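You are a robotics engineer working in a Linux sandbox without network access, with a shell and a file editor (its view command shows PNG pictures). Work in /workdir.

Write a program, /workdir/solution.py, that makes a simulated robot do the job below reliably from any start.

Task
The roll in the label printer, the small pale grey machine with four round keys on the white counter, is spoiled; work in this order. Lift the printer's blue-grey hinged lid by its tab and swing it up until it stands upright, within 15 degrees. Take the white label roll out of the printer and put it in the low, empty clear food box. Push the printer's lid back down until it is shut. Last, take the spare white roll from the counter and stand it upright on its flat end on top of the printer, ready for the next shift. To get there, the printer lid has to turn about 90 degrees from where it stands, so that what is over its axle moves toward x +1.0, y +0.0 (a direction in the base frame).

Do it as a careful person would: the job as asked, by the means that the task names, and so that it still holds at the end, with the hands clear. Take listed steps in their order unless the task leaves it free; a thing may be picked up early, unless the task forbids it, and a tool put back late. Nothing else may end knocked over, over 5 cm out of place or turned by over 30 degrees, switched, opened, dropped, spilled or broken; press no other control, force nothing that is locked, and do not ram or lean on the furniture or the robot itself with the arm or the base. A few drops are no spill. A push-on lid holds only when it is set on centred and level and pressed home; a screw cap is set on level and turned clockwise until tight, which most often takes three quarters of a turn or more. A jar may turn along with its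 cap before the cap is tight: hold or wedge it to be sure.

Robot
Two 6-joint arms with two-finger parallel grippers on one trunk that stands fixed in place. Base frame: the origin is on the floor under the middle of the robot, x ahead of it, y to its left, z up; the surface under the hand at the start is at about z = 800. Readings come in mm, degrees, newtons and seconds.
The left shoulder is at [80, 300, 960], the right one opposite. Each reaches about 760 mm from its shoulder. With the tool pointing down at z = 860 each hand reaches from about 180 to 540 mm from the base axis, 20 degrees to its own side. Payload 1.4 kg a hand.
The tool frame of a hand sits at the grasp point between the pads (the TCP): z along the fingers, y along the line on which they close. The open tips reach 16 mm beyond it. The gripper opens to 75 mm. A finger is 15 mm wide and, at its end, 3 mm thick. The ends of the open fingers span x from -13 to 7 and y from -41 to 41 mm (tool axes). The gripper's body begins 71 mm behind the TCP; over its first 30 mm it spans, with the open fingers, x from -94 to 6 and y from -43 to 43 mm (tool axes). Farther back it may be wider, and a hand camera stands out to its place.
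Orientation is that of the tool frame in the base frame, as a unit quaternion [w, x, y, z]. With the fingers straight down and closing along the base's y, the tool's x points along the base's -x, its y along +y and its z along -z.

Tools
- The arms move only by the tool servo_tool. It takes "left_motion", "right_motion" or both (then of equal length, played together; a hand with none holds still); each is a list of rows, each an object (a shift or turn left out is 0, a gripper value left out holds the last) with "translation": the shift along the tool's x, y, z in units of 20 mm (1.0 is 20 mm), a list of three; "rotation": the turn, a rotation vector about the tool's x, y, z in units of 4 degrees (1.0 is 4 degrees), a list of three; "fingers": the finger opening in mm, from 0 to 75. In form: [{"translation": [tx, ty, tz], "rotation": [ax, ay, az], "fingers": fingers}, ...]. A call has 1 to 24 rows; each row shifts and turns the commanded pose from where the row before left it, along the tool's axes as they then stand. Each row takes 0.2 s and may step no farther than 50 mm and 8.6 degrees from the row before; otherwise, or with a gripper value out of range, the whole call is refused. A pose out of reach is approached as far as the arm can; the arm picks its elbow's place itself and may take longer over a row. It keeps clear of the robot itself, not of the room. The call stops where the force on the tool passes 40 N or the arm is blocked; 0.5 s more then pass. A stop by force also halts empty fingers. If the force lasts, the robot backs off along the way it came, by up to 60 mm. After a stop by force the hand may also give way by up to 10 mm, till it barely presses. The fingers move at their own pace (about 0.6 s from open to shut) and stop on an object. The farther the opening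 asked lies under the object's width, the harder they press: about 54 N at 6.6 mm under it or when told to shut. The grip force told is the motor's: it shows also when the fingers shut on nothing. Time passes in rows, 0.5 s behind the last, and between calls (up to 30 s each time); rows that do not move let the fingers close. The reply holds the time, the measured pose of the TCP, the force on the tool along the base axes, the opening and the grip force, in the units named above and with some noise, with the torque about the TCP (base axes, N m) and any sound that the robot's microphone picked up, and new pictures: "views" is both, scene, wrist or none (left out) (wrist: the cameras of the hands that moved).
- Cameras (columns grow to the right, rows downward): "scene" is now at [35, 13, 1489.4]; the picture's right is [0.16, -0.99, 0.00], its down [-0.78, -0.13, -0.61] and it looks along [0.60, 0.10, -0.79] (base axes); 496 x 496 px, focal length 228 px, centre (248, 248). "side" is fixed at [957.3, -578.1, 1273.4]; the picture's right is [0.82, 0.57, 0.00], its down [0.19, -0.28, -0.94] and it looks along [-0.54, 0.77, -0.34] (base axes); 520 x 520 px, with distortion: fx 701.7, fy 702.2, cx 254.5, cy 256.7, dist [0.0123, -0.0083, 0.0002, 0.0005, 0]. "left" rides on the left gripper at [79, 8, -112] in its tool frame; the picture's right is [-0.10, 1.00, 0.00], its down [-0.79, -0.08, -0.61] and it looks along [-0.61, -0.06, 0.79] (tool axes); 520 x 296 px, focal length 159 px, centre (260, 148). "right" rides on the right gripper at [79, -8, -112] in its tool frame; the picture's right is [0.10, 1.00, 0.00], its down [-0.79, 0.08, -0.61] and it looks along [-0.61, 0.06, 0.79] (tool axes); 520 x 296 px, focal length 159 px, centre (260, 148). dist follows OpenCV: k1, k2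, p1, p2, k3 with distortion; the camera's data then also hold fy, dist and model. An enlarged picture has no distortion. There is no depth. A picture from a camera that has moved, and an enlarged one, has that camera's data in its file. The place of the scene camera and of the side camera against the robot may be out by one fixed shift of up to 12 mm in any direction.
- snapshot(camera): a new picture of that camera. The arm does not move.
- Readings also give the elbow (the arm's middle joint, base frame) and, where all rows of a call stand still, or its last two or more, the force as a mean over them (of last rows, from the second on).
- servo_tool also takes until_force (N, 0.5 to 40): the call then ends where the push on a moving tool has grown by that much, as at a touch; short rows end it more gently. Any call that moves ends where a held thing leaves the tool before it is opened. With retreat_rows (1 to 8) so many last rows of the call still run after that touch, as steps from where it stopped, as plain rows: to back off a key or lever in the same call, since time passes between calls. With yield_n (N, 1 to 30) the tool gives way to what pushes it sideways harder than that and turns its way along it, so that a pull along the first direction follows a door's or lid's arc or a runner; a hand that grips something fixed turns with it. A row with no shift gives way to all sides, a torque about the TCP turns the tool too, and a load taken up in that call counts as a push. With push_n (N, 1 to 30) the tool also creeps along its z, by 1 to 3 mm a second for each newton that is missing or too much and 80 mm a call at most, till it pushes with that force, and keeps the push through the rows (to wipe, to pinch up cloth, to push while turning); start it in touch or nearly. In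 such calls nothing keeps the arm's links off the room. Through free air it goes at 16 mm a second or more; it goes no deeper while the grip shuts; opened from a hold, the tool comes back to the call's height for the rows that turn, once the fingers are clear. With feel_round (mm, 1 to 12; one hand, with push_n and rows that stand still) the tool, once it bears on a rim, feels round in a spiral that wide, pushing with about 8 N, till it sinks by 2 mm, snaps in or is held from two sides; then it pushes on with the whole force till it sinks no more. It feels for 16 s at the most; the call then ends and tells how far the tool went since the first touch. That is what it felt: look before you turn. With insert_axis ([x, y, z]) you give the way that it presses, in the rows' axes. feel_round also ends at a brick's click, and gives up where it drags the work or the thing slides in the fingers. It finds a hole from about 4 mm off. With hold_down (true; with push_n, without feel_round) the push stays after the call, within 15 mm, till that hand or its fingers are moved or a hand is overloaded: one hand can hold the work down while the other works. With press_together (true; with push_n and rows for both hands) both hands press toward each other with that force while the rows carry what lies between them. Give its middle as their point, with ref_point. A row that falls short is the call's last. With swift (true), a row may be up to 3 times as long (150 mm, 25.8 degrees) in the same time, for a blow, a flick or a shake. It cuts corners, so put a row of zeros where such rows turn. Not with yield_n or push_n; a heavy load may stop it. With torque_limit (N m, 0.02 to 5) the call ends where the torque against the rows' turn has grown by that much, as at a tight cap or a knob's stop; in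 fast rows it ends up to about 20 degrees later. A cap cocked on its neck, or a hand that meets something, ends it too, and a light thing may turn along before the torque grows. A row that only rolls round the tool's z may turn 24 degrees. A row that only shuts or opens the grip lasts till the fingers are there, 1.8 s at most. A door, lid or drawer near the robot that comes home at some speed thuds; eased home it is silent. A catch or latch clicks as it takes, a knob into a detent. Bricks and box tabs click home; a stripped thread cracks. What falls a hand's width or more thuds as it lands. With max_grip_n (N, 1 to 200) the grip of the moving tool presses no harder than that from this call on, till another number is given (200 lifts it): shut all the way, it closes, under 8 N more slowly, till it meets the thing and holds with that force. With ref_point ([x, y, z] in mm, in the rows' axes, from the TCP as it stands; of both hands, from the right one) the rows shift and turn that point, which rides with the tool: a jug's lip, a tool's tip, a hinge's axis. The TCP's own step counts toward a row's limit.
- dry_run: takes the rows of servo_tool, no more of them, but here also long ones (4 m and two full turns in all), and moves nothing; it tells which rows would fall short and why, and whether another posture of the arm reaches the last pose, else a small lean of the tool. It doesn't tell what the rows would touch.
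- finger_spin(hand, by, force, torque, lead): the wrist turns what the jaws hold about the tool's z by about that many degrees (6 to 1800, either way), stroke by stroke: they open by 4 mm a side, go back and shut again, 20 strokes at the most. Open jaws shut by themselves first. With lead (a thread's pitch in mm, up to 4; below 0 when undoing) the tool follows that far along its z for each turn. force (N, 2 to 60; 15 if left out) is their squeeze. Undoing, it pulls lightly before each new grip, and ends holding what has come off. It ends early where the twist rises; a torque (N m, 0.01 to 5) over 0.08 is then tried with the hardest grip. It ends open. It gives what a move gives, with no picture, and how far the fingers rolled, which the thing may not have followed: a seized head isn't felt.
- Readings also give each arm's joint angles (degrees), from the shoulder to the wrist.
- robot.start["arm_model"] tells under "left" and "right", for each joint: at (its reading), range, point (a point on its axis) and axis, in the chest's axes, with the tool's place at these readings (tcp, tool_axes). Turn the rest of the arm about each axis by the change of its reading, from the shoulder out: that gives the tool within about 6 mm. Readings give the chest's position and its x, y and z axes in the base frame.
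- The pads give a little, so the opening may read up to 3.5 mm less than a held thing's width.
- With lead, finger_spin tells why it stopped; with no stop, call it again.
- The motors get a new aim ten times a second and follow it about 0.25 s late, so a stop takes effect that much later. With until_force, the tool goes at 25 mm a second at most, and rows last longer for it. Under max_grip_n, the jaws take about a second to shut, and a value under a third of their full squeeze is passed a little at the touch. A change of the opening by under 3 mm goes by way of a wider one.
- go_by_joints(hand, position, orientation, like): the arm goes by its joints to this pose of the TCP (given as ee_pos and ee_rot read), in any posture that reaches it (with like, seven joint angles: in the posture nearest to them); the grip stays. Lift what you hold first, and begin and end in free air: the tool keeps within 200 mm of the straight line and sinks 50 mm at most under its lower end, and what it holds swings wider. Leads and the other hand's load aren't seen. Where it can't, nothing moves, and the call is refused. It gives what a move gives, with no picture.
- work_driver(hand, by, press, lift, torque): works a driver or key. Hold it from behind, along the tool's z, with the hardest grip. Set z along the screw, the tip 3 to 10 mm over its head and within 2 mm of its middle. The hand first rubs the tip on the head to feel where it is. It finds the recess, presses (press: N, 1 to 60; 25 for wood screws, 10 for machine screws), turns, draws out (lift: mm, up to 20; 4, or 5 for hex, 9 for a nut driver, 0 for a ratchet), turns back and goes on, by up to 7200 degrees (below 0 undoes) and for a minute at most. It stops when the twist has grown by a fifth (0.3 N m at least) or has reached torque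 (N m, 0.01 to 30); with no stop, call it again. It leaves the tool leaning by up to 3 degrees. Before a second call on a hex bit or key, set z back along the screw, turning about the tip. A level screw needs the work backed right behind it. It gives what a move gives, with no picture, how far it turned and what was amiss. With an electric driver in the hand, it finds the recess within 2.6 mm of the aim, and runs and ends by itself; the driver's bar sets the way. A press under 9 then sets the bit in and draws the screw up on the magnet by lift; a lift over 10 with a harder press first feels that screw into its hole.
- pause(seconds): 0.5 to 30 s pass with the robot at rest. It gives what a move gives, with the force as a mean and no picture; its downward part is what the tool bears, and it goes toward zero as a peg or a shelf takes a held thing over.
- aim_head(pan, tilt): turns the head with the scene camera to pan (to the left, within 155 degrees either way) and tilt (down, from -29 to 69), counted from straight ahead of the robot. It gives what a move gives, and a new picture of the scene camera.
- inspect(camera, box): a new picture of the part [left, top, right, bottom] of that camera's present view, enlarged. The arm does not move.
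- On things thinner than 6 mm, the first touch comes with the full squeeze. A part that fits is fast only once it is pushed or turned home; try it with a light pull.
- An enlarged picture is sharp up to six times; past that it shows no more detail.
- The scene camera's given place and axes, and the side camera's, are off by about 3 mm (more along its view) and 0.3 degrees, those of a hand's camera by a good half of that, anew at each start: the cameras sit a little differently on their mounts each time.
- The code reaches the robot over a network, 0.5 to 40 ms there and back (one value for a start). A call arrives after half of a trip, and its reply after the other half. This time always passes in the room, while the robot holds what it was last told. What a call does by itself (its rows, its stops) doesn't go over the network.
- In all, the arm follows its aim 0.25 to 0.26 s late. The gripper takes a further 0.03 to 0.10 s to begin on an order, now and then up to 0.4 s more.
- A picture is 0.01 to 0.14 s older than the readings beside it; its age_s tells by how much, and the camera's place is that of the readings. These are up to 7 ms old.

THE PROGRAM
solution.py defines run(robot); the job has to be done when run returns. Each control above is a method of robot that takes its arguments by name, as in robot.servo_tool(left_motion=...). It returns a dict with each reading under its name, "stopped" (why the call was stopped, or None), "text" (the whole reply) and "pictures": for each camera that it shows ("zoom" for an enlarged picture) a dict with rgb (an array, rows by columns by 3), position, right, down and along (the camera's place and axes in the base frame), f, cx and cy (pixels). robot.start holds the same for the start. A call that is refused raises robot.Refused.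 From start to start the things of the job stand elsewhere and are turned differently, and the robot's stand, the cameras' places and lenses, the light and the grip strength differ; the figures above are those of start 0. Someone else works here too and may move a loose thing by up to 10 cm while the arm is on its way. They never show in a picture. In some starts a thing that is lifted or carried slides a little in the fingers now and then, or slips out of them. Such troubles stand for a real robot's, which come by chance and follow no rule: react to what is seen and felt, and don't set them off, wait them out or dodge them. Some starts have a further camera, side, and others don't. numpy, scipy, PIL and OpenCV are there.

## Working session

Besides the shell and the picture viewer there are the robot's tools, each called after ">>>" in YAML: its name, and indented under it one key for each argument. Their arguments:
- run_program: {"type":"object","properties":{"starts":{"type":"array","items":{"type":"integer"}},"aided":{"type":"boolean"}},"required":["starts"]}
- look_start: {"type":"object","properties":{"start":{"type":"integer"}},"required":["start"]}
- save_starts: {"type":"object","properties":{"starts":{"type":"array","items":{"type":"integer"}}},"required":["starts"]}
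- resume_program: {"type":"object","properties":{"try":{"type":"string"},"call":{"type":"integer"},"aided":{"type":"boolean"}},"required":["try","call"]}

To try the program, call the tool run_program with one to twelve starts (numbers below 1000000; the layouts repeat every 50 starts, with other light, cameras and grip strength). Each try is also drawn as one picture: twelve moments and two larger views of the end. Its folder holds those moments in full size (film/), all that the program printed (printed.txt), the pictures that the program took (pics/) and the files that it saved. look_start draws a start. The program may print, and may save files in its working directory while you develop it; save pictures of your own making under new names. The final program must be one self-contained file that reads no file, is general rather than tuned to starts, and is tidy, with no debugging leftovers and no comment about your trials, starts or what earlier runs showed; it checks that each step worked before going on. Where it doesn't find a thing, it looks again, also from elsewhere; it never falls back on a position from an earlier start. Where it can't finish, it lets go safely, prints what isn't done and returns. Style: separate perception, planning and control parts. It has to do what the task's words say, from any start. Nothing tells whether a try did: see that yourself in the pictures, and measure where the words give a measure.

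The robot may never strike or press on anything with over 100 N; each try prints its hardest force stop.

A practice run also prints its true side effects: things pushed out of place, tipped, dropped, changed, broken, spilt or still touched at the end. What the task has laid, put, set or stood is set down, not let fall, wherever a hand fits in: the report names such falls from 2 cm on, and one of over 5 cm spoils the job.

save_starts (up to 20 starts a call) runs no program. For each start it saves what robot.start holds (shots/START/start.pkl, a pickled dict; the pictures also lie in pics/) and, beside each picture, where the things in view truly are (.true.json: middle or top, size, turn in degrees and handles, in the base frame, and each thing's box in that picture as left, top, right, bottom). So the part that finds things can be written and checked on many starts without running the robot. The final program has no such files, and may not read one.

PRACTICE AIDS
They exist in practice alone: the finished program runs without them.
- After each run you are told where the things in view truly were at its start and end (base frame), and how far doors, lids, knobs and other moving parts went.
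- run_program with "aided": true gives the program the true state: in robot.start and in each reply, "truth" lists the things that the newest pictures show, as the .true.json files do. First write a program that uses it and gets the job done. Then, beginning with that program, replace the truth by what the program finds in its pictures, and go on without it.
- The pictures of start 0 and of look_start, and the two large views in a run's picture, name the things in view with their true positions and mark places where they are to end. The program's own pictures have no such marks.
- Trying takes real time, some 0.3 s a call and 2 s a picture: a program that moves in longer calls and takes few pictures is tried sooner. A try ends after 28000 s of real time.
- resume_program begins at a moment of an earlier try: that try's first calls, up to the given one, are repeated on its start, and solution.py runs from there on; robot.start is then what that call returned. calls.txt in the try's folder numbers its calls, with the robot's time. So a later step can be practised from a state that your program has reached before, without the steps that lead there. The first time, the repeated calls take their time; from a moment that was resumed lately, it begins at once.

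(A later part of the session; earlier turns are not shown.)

View /workdir/view/a.png

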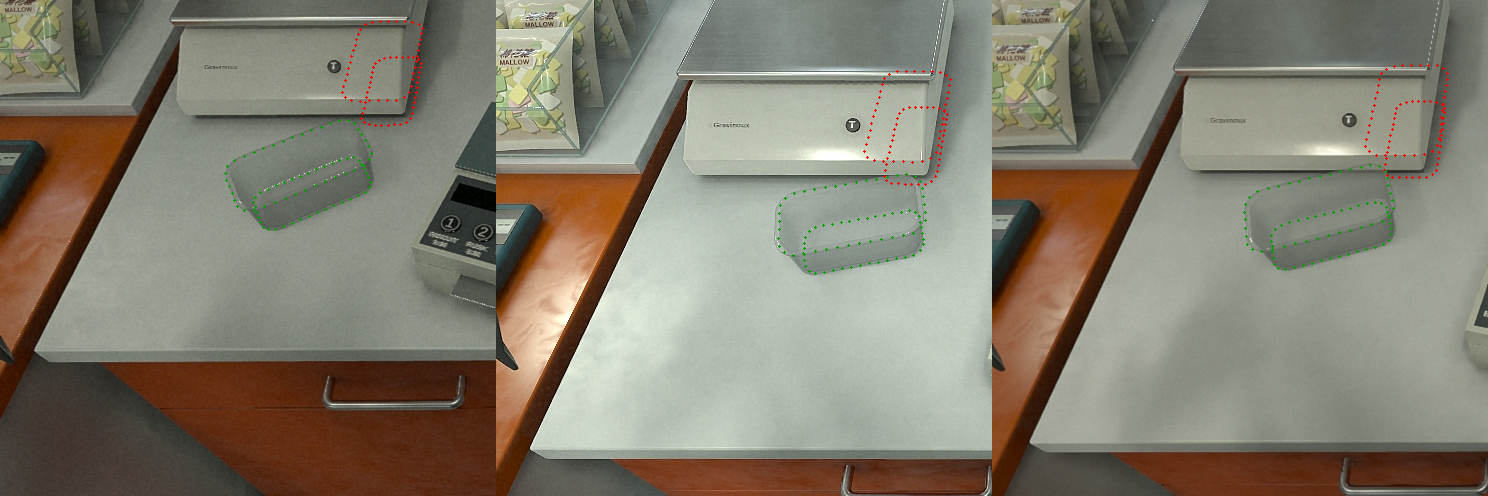

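```bash
cd /workdir; ls; wc -l src/*; cat /tmp/variant.py; cat src/21_shapes.py
```

```text
__pycache__
b.sh
dev
pics
runs
shots
solution.py
src
start0
tools
view
   253 src/00_head.py
   109 src/10_things.py
   209 src/20_see.py
   298 src/21_shapes.py
   299 src/30_plan.py
   185 src/31_rolls.py
   162 src/40_ctl.py
   620 src/50_job.py
  2135 total
import os
A=dict(w=0.5,sat=0.04,top=0.35,d0=1.5,d1=1.3,near=0.5); A.update(eval(os.environ.get('V','{}')))
class BoxMatcher(Matcher):
    def score(self, shape, poses, blur):
        scores=[]
        for part in np.array_split(np.arange(len(poses.p)), len(poses.p) // 3000 + 1):
            boxes=poses.pick(part); eye=self.view.camera.p
            outline = shape(boxes, eye)
            normals = BOX_EDGES[1] @ np.swapaxes(boxes.R, 1, 2)
            facing_eye=(unit(eye-outline.points)*normals).sum(-1)
            rim=BOX_EDGES[0][:,2]>30
            sign=np.where(rim,np.where(facing_eye>0.2,-A['near'],1.0),np.clip((facing_eye-0.1)/0.1,0,1))
            d=(A['d0']+A['d1']*blur)*normals
            step=self.view.sample(self.shade,self.view.project(outline.points-d))-self.view.sample(self.shade,self.view.project(outline.points+d))
            agree=np.clip(step/A['sat'],-1,1)*np.clip(1-(abs(step)-A['top'])/0.2,0,1)
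            w=abs(sign)*np.isfinite(step)
            s=(np.nan_to_num(agree)*sign).sum(-1)/np.maximum(w.sum(-1),0.75*abs(sign).sum(-1))
            scores.append((1-A['w'])*self.edge_score(outline, blur)+A['w']*s - self.face_flaws(outline))
        return np.concatenate(scores)
def find_box(view, centre, reach, possible):
    x, y, heading = grid_over(centre, reach, 8, np.arange(0, 180, 7.5))
    boxes, matcher = standing(x, y, COUNTER, heading), BoxMatcher(view, view.pixels_per_mm(centre))
    return matcher.find(box_outline, boxes.pick(possible(boxes)), (5, 5, 2, 0, 0, 5))


# ---- Pale things on a pale counter: matching outlines to the directions of edges ----

# Points and tangents of a thing's edges, how much each counts, and rows of points on its faces
# along which the shade is even.
Outline = namedtuple("Outline", "points tangents weights faces")
Match = namedtuple("Match", "pose score")
SURE, LIKELY = 0.72, 0.53           # scores that end a search
EXPECTED, KNOWN = 0.42, 0.3         # scores that will do where the thing should be, or is known to be


def disc(radius):
    return cv2.getStructuringElement(cv2.MORPH_ELLIPSE, (2 * round(radius) + 1,) * 2)


def without_cords(view, scale):
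    """The view with long, thin, dark things masked."""
    tone = cv2.GaussianBlur(np.log(view.grey + 8), (0, 0), 0.7)
    grooves = (cv2.morphologyEx(tone, cv2.MORPH_BLACKHAT, disc(8 * scale)) > 0.5) & (view.hidden == 0)
    _, labels, boxes, _ = cv2.connectedComponentsWithStats(np.uint8(grooves))
    long = np.hypot(boxes[:, 2], boxes[:, 3]) > 38 * scale
    masked = copy.copy(view)
    masked.hidden = view.hidden | cv2.dilate(np.uint8(grooves & long[labels]), disc(scale + 1))
    return masked


class Matcher:
    """Scores outlines against one view. Paper may be so much darker (as a logarithm) than the pale things."""

    def __init__(self, view, scale, darkest=0.6):
        self.view, self.scale, self.fields = view, scale, {}
        gy, gx = np.gradient(view.smooth(max(1.0, 0.9 * scale), 100 * np.log(view.grey + 25)))
        power = gx ** 2 + gy ** 2
        floor = max(5 * np.nanpercentile(power, 30), (0.35 / scale) ** 2)
        self.directions = np.nan_to_num(np.dstack([gx ** 2 - gy ** 2, 2 * gx * gy]) / (power + floor)[..., None])
        self.directions *= np.nan_to_num(power / (power + 12 * floor) + 0.5)[..., None] / 1.2
        self.unseen = np.where(np.isfinite(power), 0, np.nan).astype(np.float32)
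        colour = np.log(cv2.GaussianBlur(view.rgb, (0, 0), 1.5 * scale) + 8)
        pale = (view.grey > np.percentile(view.grey, 60)) & (np.ptp(colour, axis=2) < 0.45)
        colour -= np.median(colour[pale] if pale.any() else colour.reshape(-1, 3), 0)
        self.teal = np.clip((colour[..., 1:].mean(2) - colour[..., 0]) / 0.13, 0, 1) + self.unseen
        self.tinted = np.clip(np.ptp(colour, axis=2) / 0.12 - 0.6, 0, 1) + self.unseen
        self.shade = -colour.mean(2) + self.unseen
        self.unlike_paper = np.maximum(self.tinted, np.clip((self.shade / darkest - 1) * 2, 0, 1))

    def field(self, blur):
        if blur not in self.fields:
            spread = cv2.GaussianBlur(self.directions, (0, 0), blur * self.scale)
            self.fields[blur] = (spread * math.hypot(1, blur / 2.5) + self.unseen[..., None]).astype(np.float32)
        return self.fields[blur]

    def edge_score(self, outline, blur):
        pixels = self.view.project(outline.points)
        u, v = np.moveaxis(unit(self.view.project(outline.points + outline.tangents) - pixels), -1, 0)
        field = self.view.sample(self.field(blur), pixels)
        agreement = np.minimum(field[..., 0] * (v * v - u * u) - field[..., 1] * 2 * u * v, 1)
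        seen = np.isfinite(agreement) * outline.weights
        return (np.nan_to_num(agreement) * seen).sum(-1) / np.maximum(seen.sum(-1), 0.75 * outline.weights.sum(-1))

    def mean_at(self, image, points, unseen=0.0):
        return np.nan_to_num(self.view.sample(image, self.view.project(points)), nan=unseen).mean(-1)

    def face_flaws(self, outline):
        """How coloured, dark or patchy the faces look."""
        if outline.faces is None:
            return 0.0
        shade = self.view.sample(self.shade, self.view.project(outline.faces))
        step = np.nan_to_num(abs(np.diff(shade))).max(-1, initial=0)
        return (0.8 * self.mean_at(self.unlike_paper, outline.faces) + 0.5 * np.clip(step / 0.2 - 1.2, 0, 1)).mean(-1)

    def score(self, shape, poses, blur):
        scores = []
        for part in np.array_split(np.arange(len(poses.p)), len(poses.p) // 3000 + 1):
            outline = shape(poses.pick(part), self.view.camera.p)
            scores.append(self.edge_score(outline, blur) - self.face_flaws(outline))
        return np.concatenate(scores)

    def refine(self, shape, guess, spread):
        """The best pose near a guess; the spread is of shifts and turns along the world's axes."""
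        random, spread = np.random.default_rng(0), np.asarray(spread, float) + 1e-3
        mean, extent = np.zeros(6), np.diag(spread)
        for blur in (3, 2, 1.2, 0.7, 0.7, 0.7):
            changes = mean + random.normal(size=(300, 6)) @ extent.T
            poses = Pose(guess.p + changes[:, :3], turn(changes[:, 3:]) @ guess.R)
            order = np.argsort(0.004 * ((changes / spread) ** 2).sum(1) - self.score(shape, poses, blur))
            best = changes[order[:20]]
            mean, extent = best.mean(0), np.linalg.cholesky(1.5 * np.cov(best.T) + np.diag(spread / 50) ** 2)
        pose = Pose(guess.p + mean[:3], turn(mean[3:]) @ guess.R)
        return Match(pose, self.score(shape, stack([pose]), 0.7)[0])

    def find(self, shape, poses, spread, count=5):
        """The best separate matches among candidate poses, refined."""
        poses = poses.pick(np.isfinite(self.view.sample(self.unseen, self.view.project(poses.p))))
        scores, matches = self.score(shape, poses, 3) if len(poses.p) else np.zeros(0), []
        while len(matches) < count and np.isfinite(scores).any():
            best = poses.pick(np.argmax(scores))
            scores[np.linalg.norm(poses.p - best.p, axis=1) < 18] = -np.inf
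            matches.append(self.refine(shape, best, spread))
        return sorted(matches, key=lambda match: -match.score)


def roll_outline(rolls, eye):
    """The rims, the sides and the core of rolls as seen from a point."""
    axis = rolls.R[..., 2] * np.sign(((eye - rolls.p) * rolls.R[..., 2]).sum(-1, keepdims=True))
    frames = Pose(rolls.p, facing(axis, eye - rolls.p))
    out, _, up = frames.local(eye).T[..., None]
    half, end = np.arccos(np.clip(ROLL_RADIUS / out, -1, 0.9)), ROLL_LENGTH / 2
    end_seen = np.clip((up - end) / np.hypot(out, up) / 0.25, 0, 1)
    shares, ring = np.linspace(-0.92, 0.92, 12), np.linspace(0, 2 * math.pi, 8, endpoint=False) + 0 * half

    def arc(angles, radius, height, weight):
        cos, sin = np.cos(angles), np.sin(angles)
        return points_of(radius * cos, radius * sin, height), points_of(-sin, cos, 0), weight + 0 * cos

    parts = [arc(half * shares, ROLL_RADIUS, end, 1), arc(half * shares, ROLL_RADIUS, -end, 1),
             arc(math.pi + (math.pi - half) * shares, ROLL_RADIUS, end, end_seen),
             arc(ring, CORE_RADIUS, end, 1.5 * end_seen)]
    for sign in (1, -1):
        side = arc(sign * half + np.zeros(8), ROLL_RADIUS, np.linspace(-25, 25, 8), 1.5 * out / np.hypot(out, up))
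        parts.append((side[0], Z + 0 * side[0], side[2]))
    points, tangents, weights = (np.concatenate(part, 1) for part in zip(*parts))
    faces = [arc(half * share + np.zeros(4), ROLL_RADIUS, vec(-21, -7, 7, 21), 1)[0]
             for share in (-0.6, -0.2, 0.2, 0.6)]
    faces.append(np.where(end_seen[..., None] > 0.99, arc(ring[:, 1::2], 18, end, 1)[0], faces[1]))
    return Outline(frames.carry(points), tangents @ np.swapaxes(frames.R, 1, 2), weights,
                   np.stack([frames.carry(row) for row in faces], 1))


def shaded_roll_outline(rolls, eye):
    """For a roll in the shade of the fingers, whose faces tell nothing."""
    return roll_outline(rolls, eye)._replace(faces=None)


def rounded_rectangle(size, corner):
    """Points along a level outline, and the outward normals there."""
    x, y = size[:2] - corner
    quarter = ([(x, t * y, 0) for t in (0.25, 0.75)] + [(x, y, a) for a in (15, 45, 75)]
               + [(t * x, y, 90) for t in (0.1, 0.3, 0.5, 0.7, 0.9)])
    centres, normals = np.array(quarter) * vec(1, 1, 0), apply(about(Z, np.array(quarter)[:, 2]), X)
    mirrors = np.array([(1, 1, 1), (-1, 1, 1), (1, -1, 1), (-1, -1, 1)])[:, None]
    return ((centres + corner * normals + size[2] * Z) * mirrors).reshape(-1, 3), (normals * mirrors).reshape(-1, 3)


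BOX_EDGES = [np.concatenate(part) for part in zip(rounded_rectangle(BOX_RIM - vec(0.7, 0.7, 2), BOX_CORNER + 2),
                                                  rounded_rectangle(BOX_FOOT, BOX_CORNER - 2))]
BOX_FACES = np.array([(x, y, z) for x in (-55, -20, 20, 55) for y in (-24, 24) for z in (2, 45)], float)


def box_outline(boxes, eye):
    """The rim, and the side of the foot that faces the eye. Long straight edges are common and count less."""
    points, normals = boxes.carry(BOX_EDGES[0]), BOX_EDGES[1] @ np.swapaxes(boxes.R, 1, 2)
    faces_eye = np.clip((unit(eye - points) * normals).sum(-1) / 0.15, 0, 1)
    weights = np.where(BOX_EDGES[0][:, 2] > 30, 1.0, faces_eye) * (1 - 0.45 * BOX_EDGES[1][:, 1] ** 4)
    return Outline(points, np.cross(Z, normals), weights, boxes.carry(BOX_FACES)[:, :, None])


def grid_over(centre, reach, gap, headings=(0.0,)):
    """Columns of x, y and heading that cover a square."""
    steps = np.arange(-reach, reach + 1, gap)
    return [a.ravel() for a in np.meshgrid(centre[0] + steps, centre[1] + steps, headings)]


def find_box(view, centre, reach, possible):
    """Matches of the box around a point, among the poses that are possible."""
    x, y, heading = grid_over(centre, reach, 8, np.arange(0, 180, 7.5))
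    boxes, matcher = standing(x, y, COUNTER, heading), Matcher(view, view.pixels_per_mm(centre))
    return matcher.find(box_outline, boxes.pick(possible(boxes)), (5, 5, 2, 0, 0, 5))


def fit_box(view, guess):
    return Matcher(view, view.pixels_per_mm(guess.p)).refine(box_outline, guess, (5, 5, 2, 0, 0, 3))


def find_rolls(view, centre, reach, possible):
    """Matches of rolls that stand or lie on the level of a point, among the poses that are possible."""
    scale = view.pixels_per_mm(centre)
    matcher, matches = Matcher(without_cords(view, scale), scale), []
    for lying in (False, True):
        x, y, heading = grid_over(centre, reach, 6, np.arange(0, 180, 15.0) if lying else (0.0,))
        rolls = resting_rolls(x, y, centre[2], heading if lying else None)
        matches += matcher.find(roll_outline, rolls.pick(possible(rolls)), (4, 4, 2, 0, 0, 8 * lying), 4)
    return matches


def find_roll_in_bay(view, printer):
    """Matches of a roll in its dark cradle or, failing that, askew in the bay; the lower the likelier."""
    view.hide(printer.carry(FRONT_CORNERS))
    cradle = printer * CRADLE
    matcher = Matcher(view, view.pixels_per_mm(cradle.p), darkest=0.3)
    normals = apply(printer.R @ about(Y, np.arange(-50, 51, 10.0)), Z)
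    normals = normals[normals @ unit(view.camera.p - cradle.p) > 0.5]
    crown = cradle.p + ROLL_RADIUS * normals[:, None] + np.linspace(-25, 25, 9)[:, None] * cradle.R[:, 2]
    if (matcher.mean_at(matcher.unlike_paper, crown.reshape(-1, 3)) < 0.22
            and matcher.refine(roll_outline, cradle, (3, 3, 3, 1, 1, 1)).pose.gap(cradle)[0] < 6):
        return [Match(cradle, 1.0)]
    random = np.random.default_rng(0)
    x, y = random.uniform((86, -52), (134, 52), (15000, 2)).T
    rolls = rolls_in_bay(x, y, unit(random.normal(size=(len(x), 3)) * vec(0.6, 1, 0.6)))
    rolls = printer * rolls.pick(rolls.p[:, 2] < 0)
    return [Match(pose, score + 0.13 - (pose.p - cradle.p)[2] / 300)
            for pose, score in matcher.find(roll_outline, rolls, (2, 2, 2, 8, 8, 8))]


def fit_roll(view, guess, spread):
    scale = view.pixels_per_mm(guess.p)
    return Matcher(without_cords(view, scale), scale).refine(roll_outline, guess, spread)


def fit_held_roll(view, tool, guess):
    """A roll's frame in the tool. It can slide and pivot between the pads."""
    from_tool = copy.copy(view)
    from_tool.camera = tool.inverse() * view.camera
    matcher = Matcher(from_tool, from_tool.pixels_per_mm(guess.p))
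    return matcher.refine(shaded_roll_outline, guess, (5, 1, 5, 1, 6, 1))


LID_EDGES = np.concatenate(
    [line_edges((-LID_LENGTH, -HALF_WIDTH, 0), (-LID_LENGTH, HALF_WIDTH, 0), -X, 6)]
    + [line_edges((-LID_LENGTH, sign * HALF_WIDTH, 0), (-20, sign * HALF_WIDTH, 0), sign * Y, 6) for sign in (1, -1)])
LID_FACE = np.array([(x, y, 0) for x in np.arange(-102, -10, 15) for y in np.arange(-75, 76, 25)], float)


def lid_angle(view, printer):
    """The lid's angle that best explains the edges and the blue-grey colour, and its score."""
    angles = np.arange(-2, 108, 0.5)
    lids = lid_frame(printer, angles) * Pose((LID_UNDER + LID_TOP) / 2 * Z, np.eye(3))
    matcher = Matcher(view, view.pixels_per_mm(printer.at(HINGE)))
    outline = Outline(lids.carry(LID_EDGES[:, 0]), LID_EDGES[:, 1] @ np.swapaxes(lids.R, 1, 2),
                      np.ones(len(LID_EDGES)), lids.carry(LID_FACE))
    beyond = lids.carry(LID_EDGES[:, 0] + 9 * LID_EDGES[:, 2])
    scores = (matcher.edge_score(outline, 1.2) + matcher.mean_at(matcher.teal, outline.faces, 0.5)
              - 0.5 * matcher.mean_at(matcher.teal, beyond))
    return angles[np.argmax(scores)], scores.max()


class Chart:
    """Where the counter is bare, as the scene camera sees it."""

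    CELL, ORIGIN = 4.0, vec(200, -640)

    def __init__(self, view, known):
        """Known things are lists of corner points; they are not clutter, but leave no room either."""
        self.x, self.y = np.meshgrid(self.ORIGIN[0] + self.CELL * np.arange(170),
                                     self.ORIGIN[1] + self.CELL * np.arange(320))
        pixels = view.project(points_of(self.x, self.y, COUNTER))
        bare = view.sample(Matcher(view, 0.4).unlike_paper, pixels) < 0.6
        for corners in known:
            view.hide(corners)
        covered = view.sample(view.hidden.astype(np.float32), pixels) > 0
        cabinet = ((~bare & ~covered)[abs(self.y[:, 0]) < 350].mean(0) > 0.75) & (self.x[0] < 600)
        self.edge = self.x[0][cabinet].max(initial=self.ORIGIN[0]) + 8
        counter = self.x > self.edge
        self.clear = self.CELL * cv2.distanceTransform(np.uint8(bare | covered | ~counter), cv2.DIST_L2, 5)
        self.room = self.CELL * cv2.distanceTransform(np.uint8(bare & counter & ~covered), cv2.DIST_L2, 5)

    def to_clutter(self, x, y):
        row, column = ((v - origin) / self.CELL + 0.5 for v, origin in zip((y, x), self.ORIGIN[::-1]))
        rows, columns = self.clear.shape
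        return self.clear[np.clip(row, 0, rows - 1).astype(int), np.clip(column, 0, columns - 1).astype(int)]


class Tangle:
    """Dark things, such as a cord, next to a roll: the space that no view has shown to be free of them."""

    REACH = 55.0

    def __init__(self, roll, *blinds):
        """Blinds are solids that nothing can be in or be seen through; the first is the roll's."""
        steps = np.arange(-90, 91, 2.5)
        points = foot_of(roll) + points_of(*np.meshgrid(steps, steps, steps[steps > 6])).reshape(-1, 3)
        distances = np.array([blind.distance(points.T) for blind in blinds])
        self.roll, self.blinds = roll, blinds
        self.points = points[(distances[0] < self.REACH) & (distances.min(0) > 1.5)]
        self.votes = np.zeros(len(self.points), int)

    def carve(self, view):
        """Take in one more view, lined up with the others on the roll itself."""
        match, scale = fit_roll(view, self.roll, (6, 6, 3, 0, 0, 0)), view.pixels_per_mm(self.roll.p)
        if match.score < KNOWN:
            return
        view.camera = view.camera.shifted(self.roll.p - match.pose.p)
        dark = cv2.dilate(np.float32(Matcher(view, 0.6 * scale).shade > 0.72), disc(1.2 * scale))
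        view.hide(self.roll.carry(ROLL_POINTS * vec(0.4, 0.4, 1))[2::3])
        seen = view.sample(np.where(view.hidden, np.float32(np.nan), dark), view.project(self.points))
        rays = self.points[:, :, None] + np.arange(0, 120, 6) * unit(view.camera.p - self.points)[:, :, None]
        in_sight = np.min([blind.distance(rays).min(-1) for blind in self.blinds], 0) > 0
        left = ~(in_sight & (seen < 0.5))
        self.points, self.votes = self.points[left], (self.votes + (in_sight & (seen >= 0.5)))[left]

    def spots(self, votes, within=REACH):
        """Points, about 6 mm apart, that looked dark in so many views and lie so near the roll."""
        points = self.points[(self.votes >= votes) & (self.blinds[0].distance(self.points.T) < within)]
        cell = np.unique(points // 7, axis=0, return_inverse=True)[1].ravel()
        counts = np.bincount(cell)
        return np.stack([np.bincount(cell, column) / counts for column in points.T], -1)[counts > 2]
```

```bash
cd /workdir; cat tools/t_box.py; cat tools/r_box.py; cat tools/par.sh; cat tools/boxset.py; cat /tmp/bash_jobs.1000/08eb64b20a16/stdout | tail -30
```

```text
exec(open('/workdir/tools/util.py').read()); src()
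if os.path.exists('/tmp/variant.py'): exec(open('/tmp/variant.py').read())
part=int(sys.argv[1]); D=pickle.load(open('/tmp/boxset.pkl','rb')); res=[]
seen=set(); keep=[]
for o in D:
    key=(o[0].split(':')[0].split('_')[1],o[1])
    if key not in seen or '1029' in o[0] or len(sys.argv)>3: keep.append(o)
    seen.add(key)
for name,kind,d,box,P in keep[part::2]:
    v=View(dict(rgb=d['rgb'],position=d['p'],right=d['R'][:,0],down=d['R'][:,1],along=d['R'][:,2],f=d['f'],cx=d['c'][0]+.5,cy=d['c'][1]+.5)); v.hidden=d['hidden']; box=Pose(*box); P=Pose(*P)
    ms=find_box(v,box.p+vec(13,-21,0),110 if kind=='hand' else 150,lambda b:printer_bulk(P,-5).distance((b.p+50*Z).T)>36)
    good=lambda m:np.linalg.norm((m.pose.p-box.p)[:2])<23 and abs(m.pose.R[:,0]@box.R[:,0])>0.99
    t=max([m for m in ms if good(m)],key=lambda m:m.score,default=None); f=find_box(v,box.p+vec(13,-21,0),110 if kind=='hand' else 180,lambda b:(printer_bulk(P,-5).distance((b.p+50*Z).T)>36)&(np.linalg.norm(b.p-box.p,axis=1)>95))[0]
    res.append((name,kind,t.score if t else 0,f.score,(t.pose.p-box.p) if t else None,f.pose.p-box.p))
pickle.dump(res,open(f'/tmp/res_{sys.argv[2]}_{part}.pkl','wb'))
import pickle,sys,numpy as np
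np.set_printoptions(precision=2,suppress=True,linewidth=200)
R=sum((pickle.load(open(f'/tmp/res_{sys.argv[1]}_{p}.pkl','rb')) for p in (0,1)),[])
for kind in ('head','hand'):
    r=[x for x in R if x[1]==kind]; t=np.array([x[2] for x in r]); f=np.array([x[3] for x in r])
    print(kind,len(r),'true',np.percentile(t,[0,3,10,25,50,90]),'false',np.percentile(f,[10,50,75,90,97,100]))
    for x in sorted(r,key=lambda x:x[2]-x[3])[:int(sys.argv[2]) if len(sys.argv)>2 else 7]: print('  ',x[0],'%.2f %.2f'%x[2:4],x[5].round())
#!/bin/bash
export OMP_NUM_THREADS=1 OPENBLAS_NUM_THREADS=1
f=$1; shift
(python3 $f 0 "$@" > /tmp/o0 2>&1 & python3 $f 1 "$@" > /tmp/o1 2>&1; wait); cat /tmp/o0 /tmp/o1 | sort -n -s -k1,1 | sed 's/  */ /g'
# dataset of views of the box: (name, kind, view dict, true box)
exec(open('/workdir/tools/util.py').read()); src()
import re
out=[]
for run in sorted(glob.glob('runs/*_start*')):
    lay=int(run.split('start')[1])%50; name=run[5:].replace('start','')
    if os.path.exists(run+'/log.txt') and glob.glob(run+'/v*.pkl'):
        L=open(run+'/log.txt').read(); box=None; seen=set(); heads=0
        for l in L.split('\n'):
            m=re.match(r' *(\d+) +TRUE sample box \[\(\[([-\d]+), ([-\d]+), \d+\], ([-\d]+)',l)
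            if m: box=standing(float(m[2]),float(m[3]),800,float(m[4]))
            m=re.match(r' *(\d+) +(find_box \d+|fit_box)',l)
            if m and box is not None and m[1] not in seen and os.path.exists(f'{run}/v{int(m[1]):03d}.pkl'):
                seen.add(m[1]); v,d=kept(f'{run}/v{int(m[1]):03d}.pkl'); px=v.project(box.carry(BOX_CORNERS))
                if not ((px>0)&(px<v.grey.shape[::-1])).all(): continue
                kind='hand' if 'tool' in d else 'head'
                if kind=='head':
                    heads+=1
                    if heads>3: continue
                elif d.get('held'): v.hide((d['tool']*d['held']).carry(1.15*ROLL_POINTS))
                out.append((f'{name}:{m[1]}',kind,dict(rgb=v.rgb.astype(np.uint8),p=v.camera.p,R=v.camera.R,f=v.focal,c=v.centre,hidden=v.hidden),tuple(box),tuple(d['P']) if 'P' in d else None))
    elif name.startswith('026'):
        b=truth(lay)['sample box']; box=standing(*b['centre'][:2],800,b['yaw'])
        for n in (9,)+((72,96,97,98,102,107) if lay==29 else ()):
            v=View(load(f'{run}/pics/{n:03d}_zoom'))
            if n==96: cv2.fillConvexPoly(v.hidden,np.array([(252,100),(345,96),(425,240),(425,296),(185,296),(190,230)]),1)
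            out.append((f'{name}:{n}','hand' if n==96 else 'head',dict(rgb=v.rgb.astype(np.uint8),p=v.camera.p,R=v.camera.R,f=v.focal,c=v.centre,hidden=v.hidden),tuple(box),tuple(true_P(lay))))
pickle.dump(out,open('/tmp/boxset.pkl','wb')); print(len(out),sum(o[1]=='hand' for o in out),len({o[0].split(':')[0].split('_')[1] for o in out}))
   015_7:72 0.63 0.30 [-97.  48.  -1.]
   026_1029:96 0.68 0.29 [106.  64.  -1.]
   020_102:91 0.68 0.28 [ 90. -63.  -2.]
== {'near':0}
head 87 true [0.57 0.58 0.69 0.77 0.84 0.92] false [0.25 0.31 0.46 0.49 0.52 0.58]
   026_1026:9 0.59 0.50 [188. -58.   1.]
   020_112:8 0.58 0.47 [153. -41.  -3.]
   021_135:8 0.63 0.51 [159. -69.  -2.]
hand 18 true [0.6  0.63 0.68 0.71 0.82 0.87] false [0.25 0.29 0.33 0.36 0.37 0.37]
   015_7:72 0.66 0.34 [-64.  89.  -3.]
   020_102:91 0.60 0.27 [ 85. -67.   0.]
   013_3:92 0.69 0.27 [-60. -92.   2.]
== {'near':0.5,'top':0.2,'w':0.6}
head 87 true [0.56 0.58 0.67 0.77 0.83 0.89] false [0.25 0.31 0.48 0.51 0.54 0.57]
   020_112:8 0.59 0.50 [153. -38.  -3.]
   021_135:8 0.63 0.51 [158. -67.  -2.]
   026_1026:9 0.60 0.47 [188. -56.  -1.]
hand 18 true [0.51 0.54 0.59 0.72 0.78 0.84] false [0.23 0.3  0.32 0.33 0.36 0.38]
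   024_202:123 0.51 0.28 [ 94. -68.   1.]
   020_102:91 0.57 0.32 [ 89. -62.   0.]
   015_7:72 0.60 0.30 [ 41. -78.   1.]
== {'near':1,'d0':1,'d1':1.5}
head 87 true [0.52 0.56 0.65 0.73 0.79 0.87] false [0.28 0.33 0.48 0.55 0.57 0.61]
   026_1026:9 0.61 0.54 [187. -58.   2.]
   020_112:8 0.57 0.48 [153. -38.  -3.]
   017_49:8 0.64 0.55 [ 134. -117.    1.]
hand 18 true [0.46 0.54 0.65 0.7  0.8  0.84] false [0.23 0.29 0.31 0.32 0.34 0.35]
   024_209:105 0.46 0.24 [ 91. -49.   0.]
   015_7:72 0.62 0.30 [-97.  46.  -1.]
   013_3:92 0.66 0.26 [94. 92.  1.]
```

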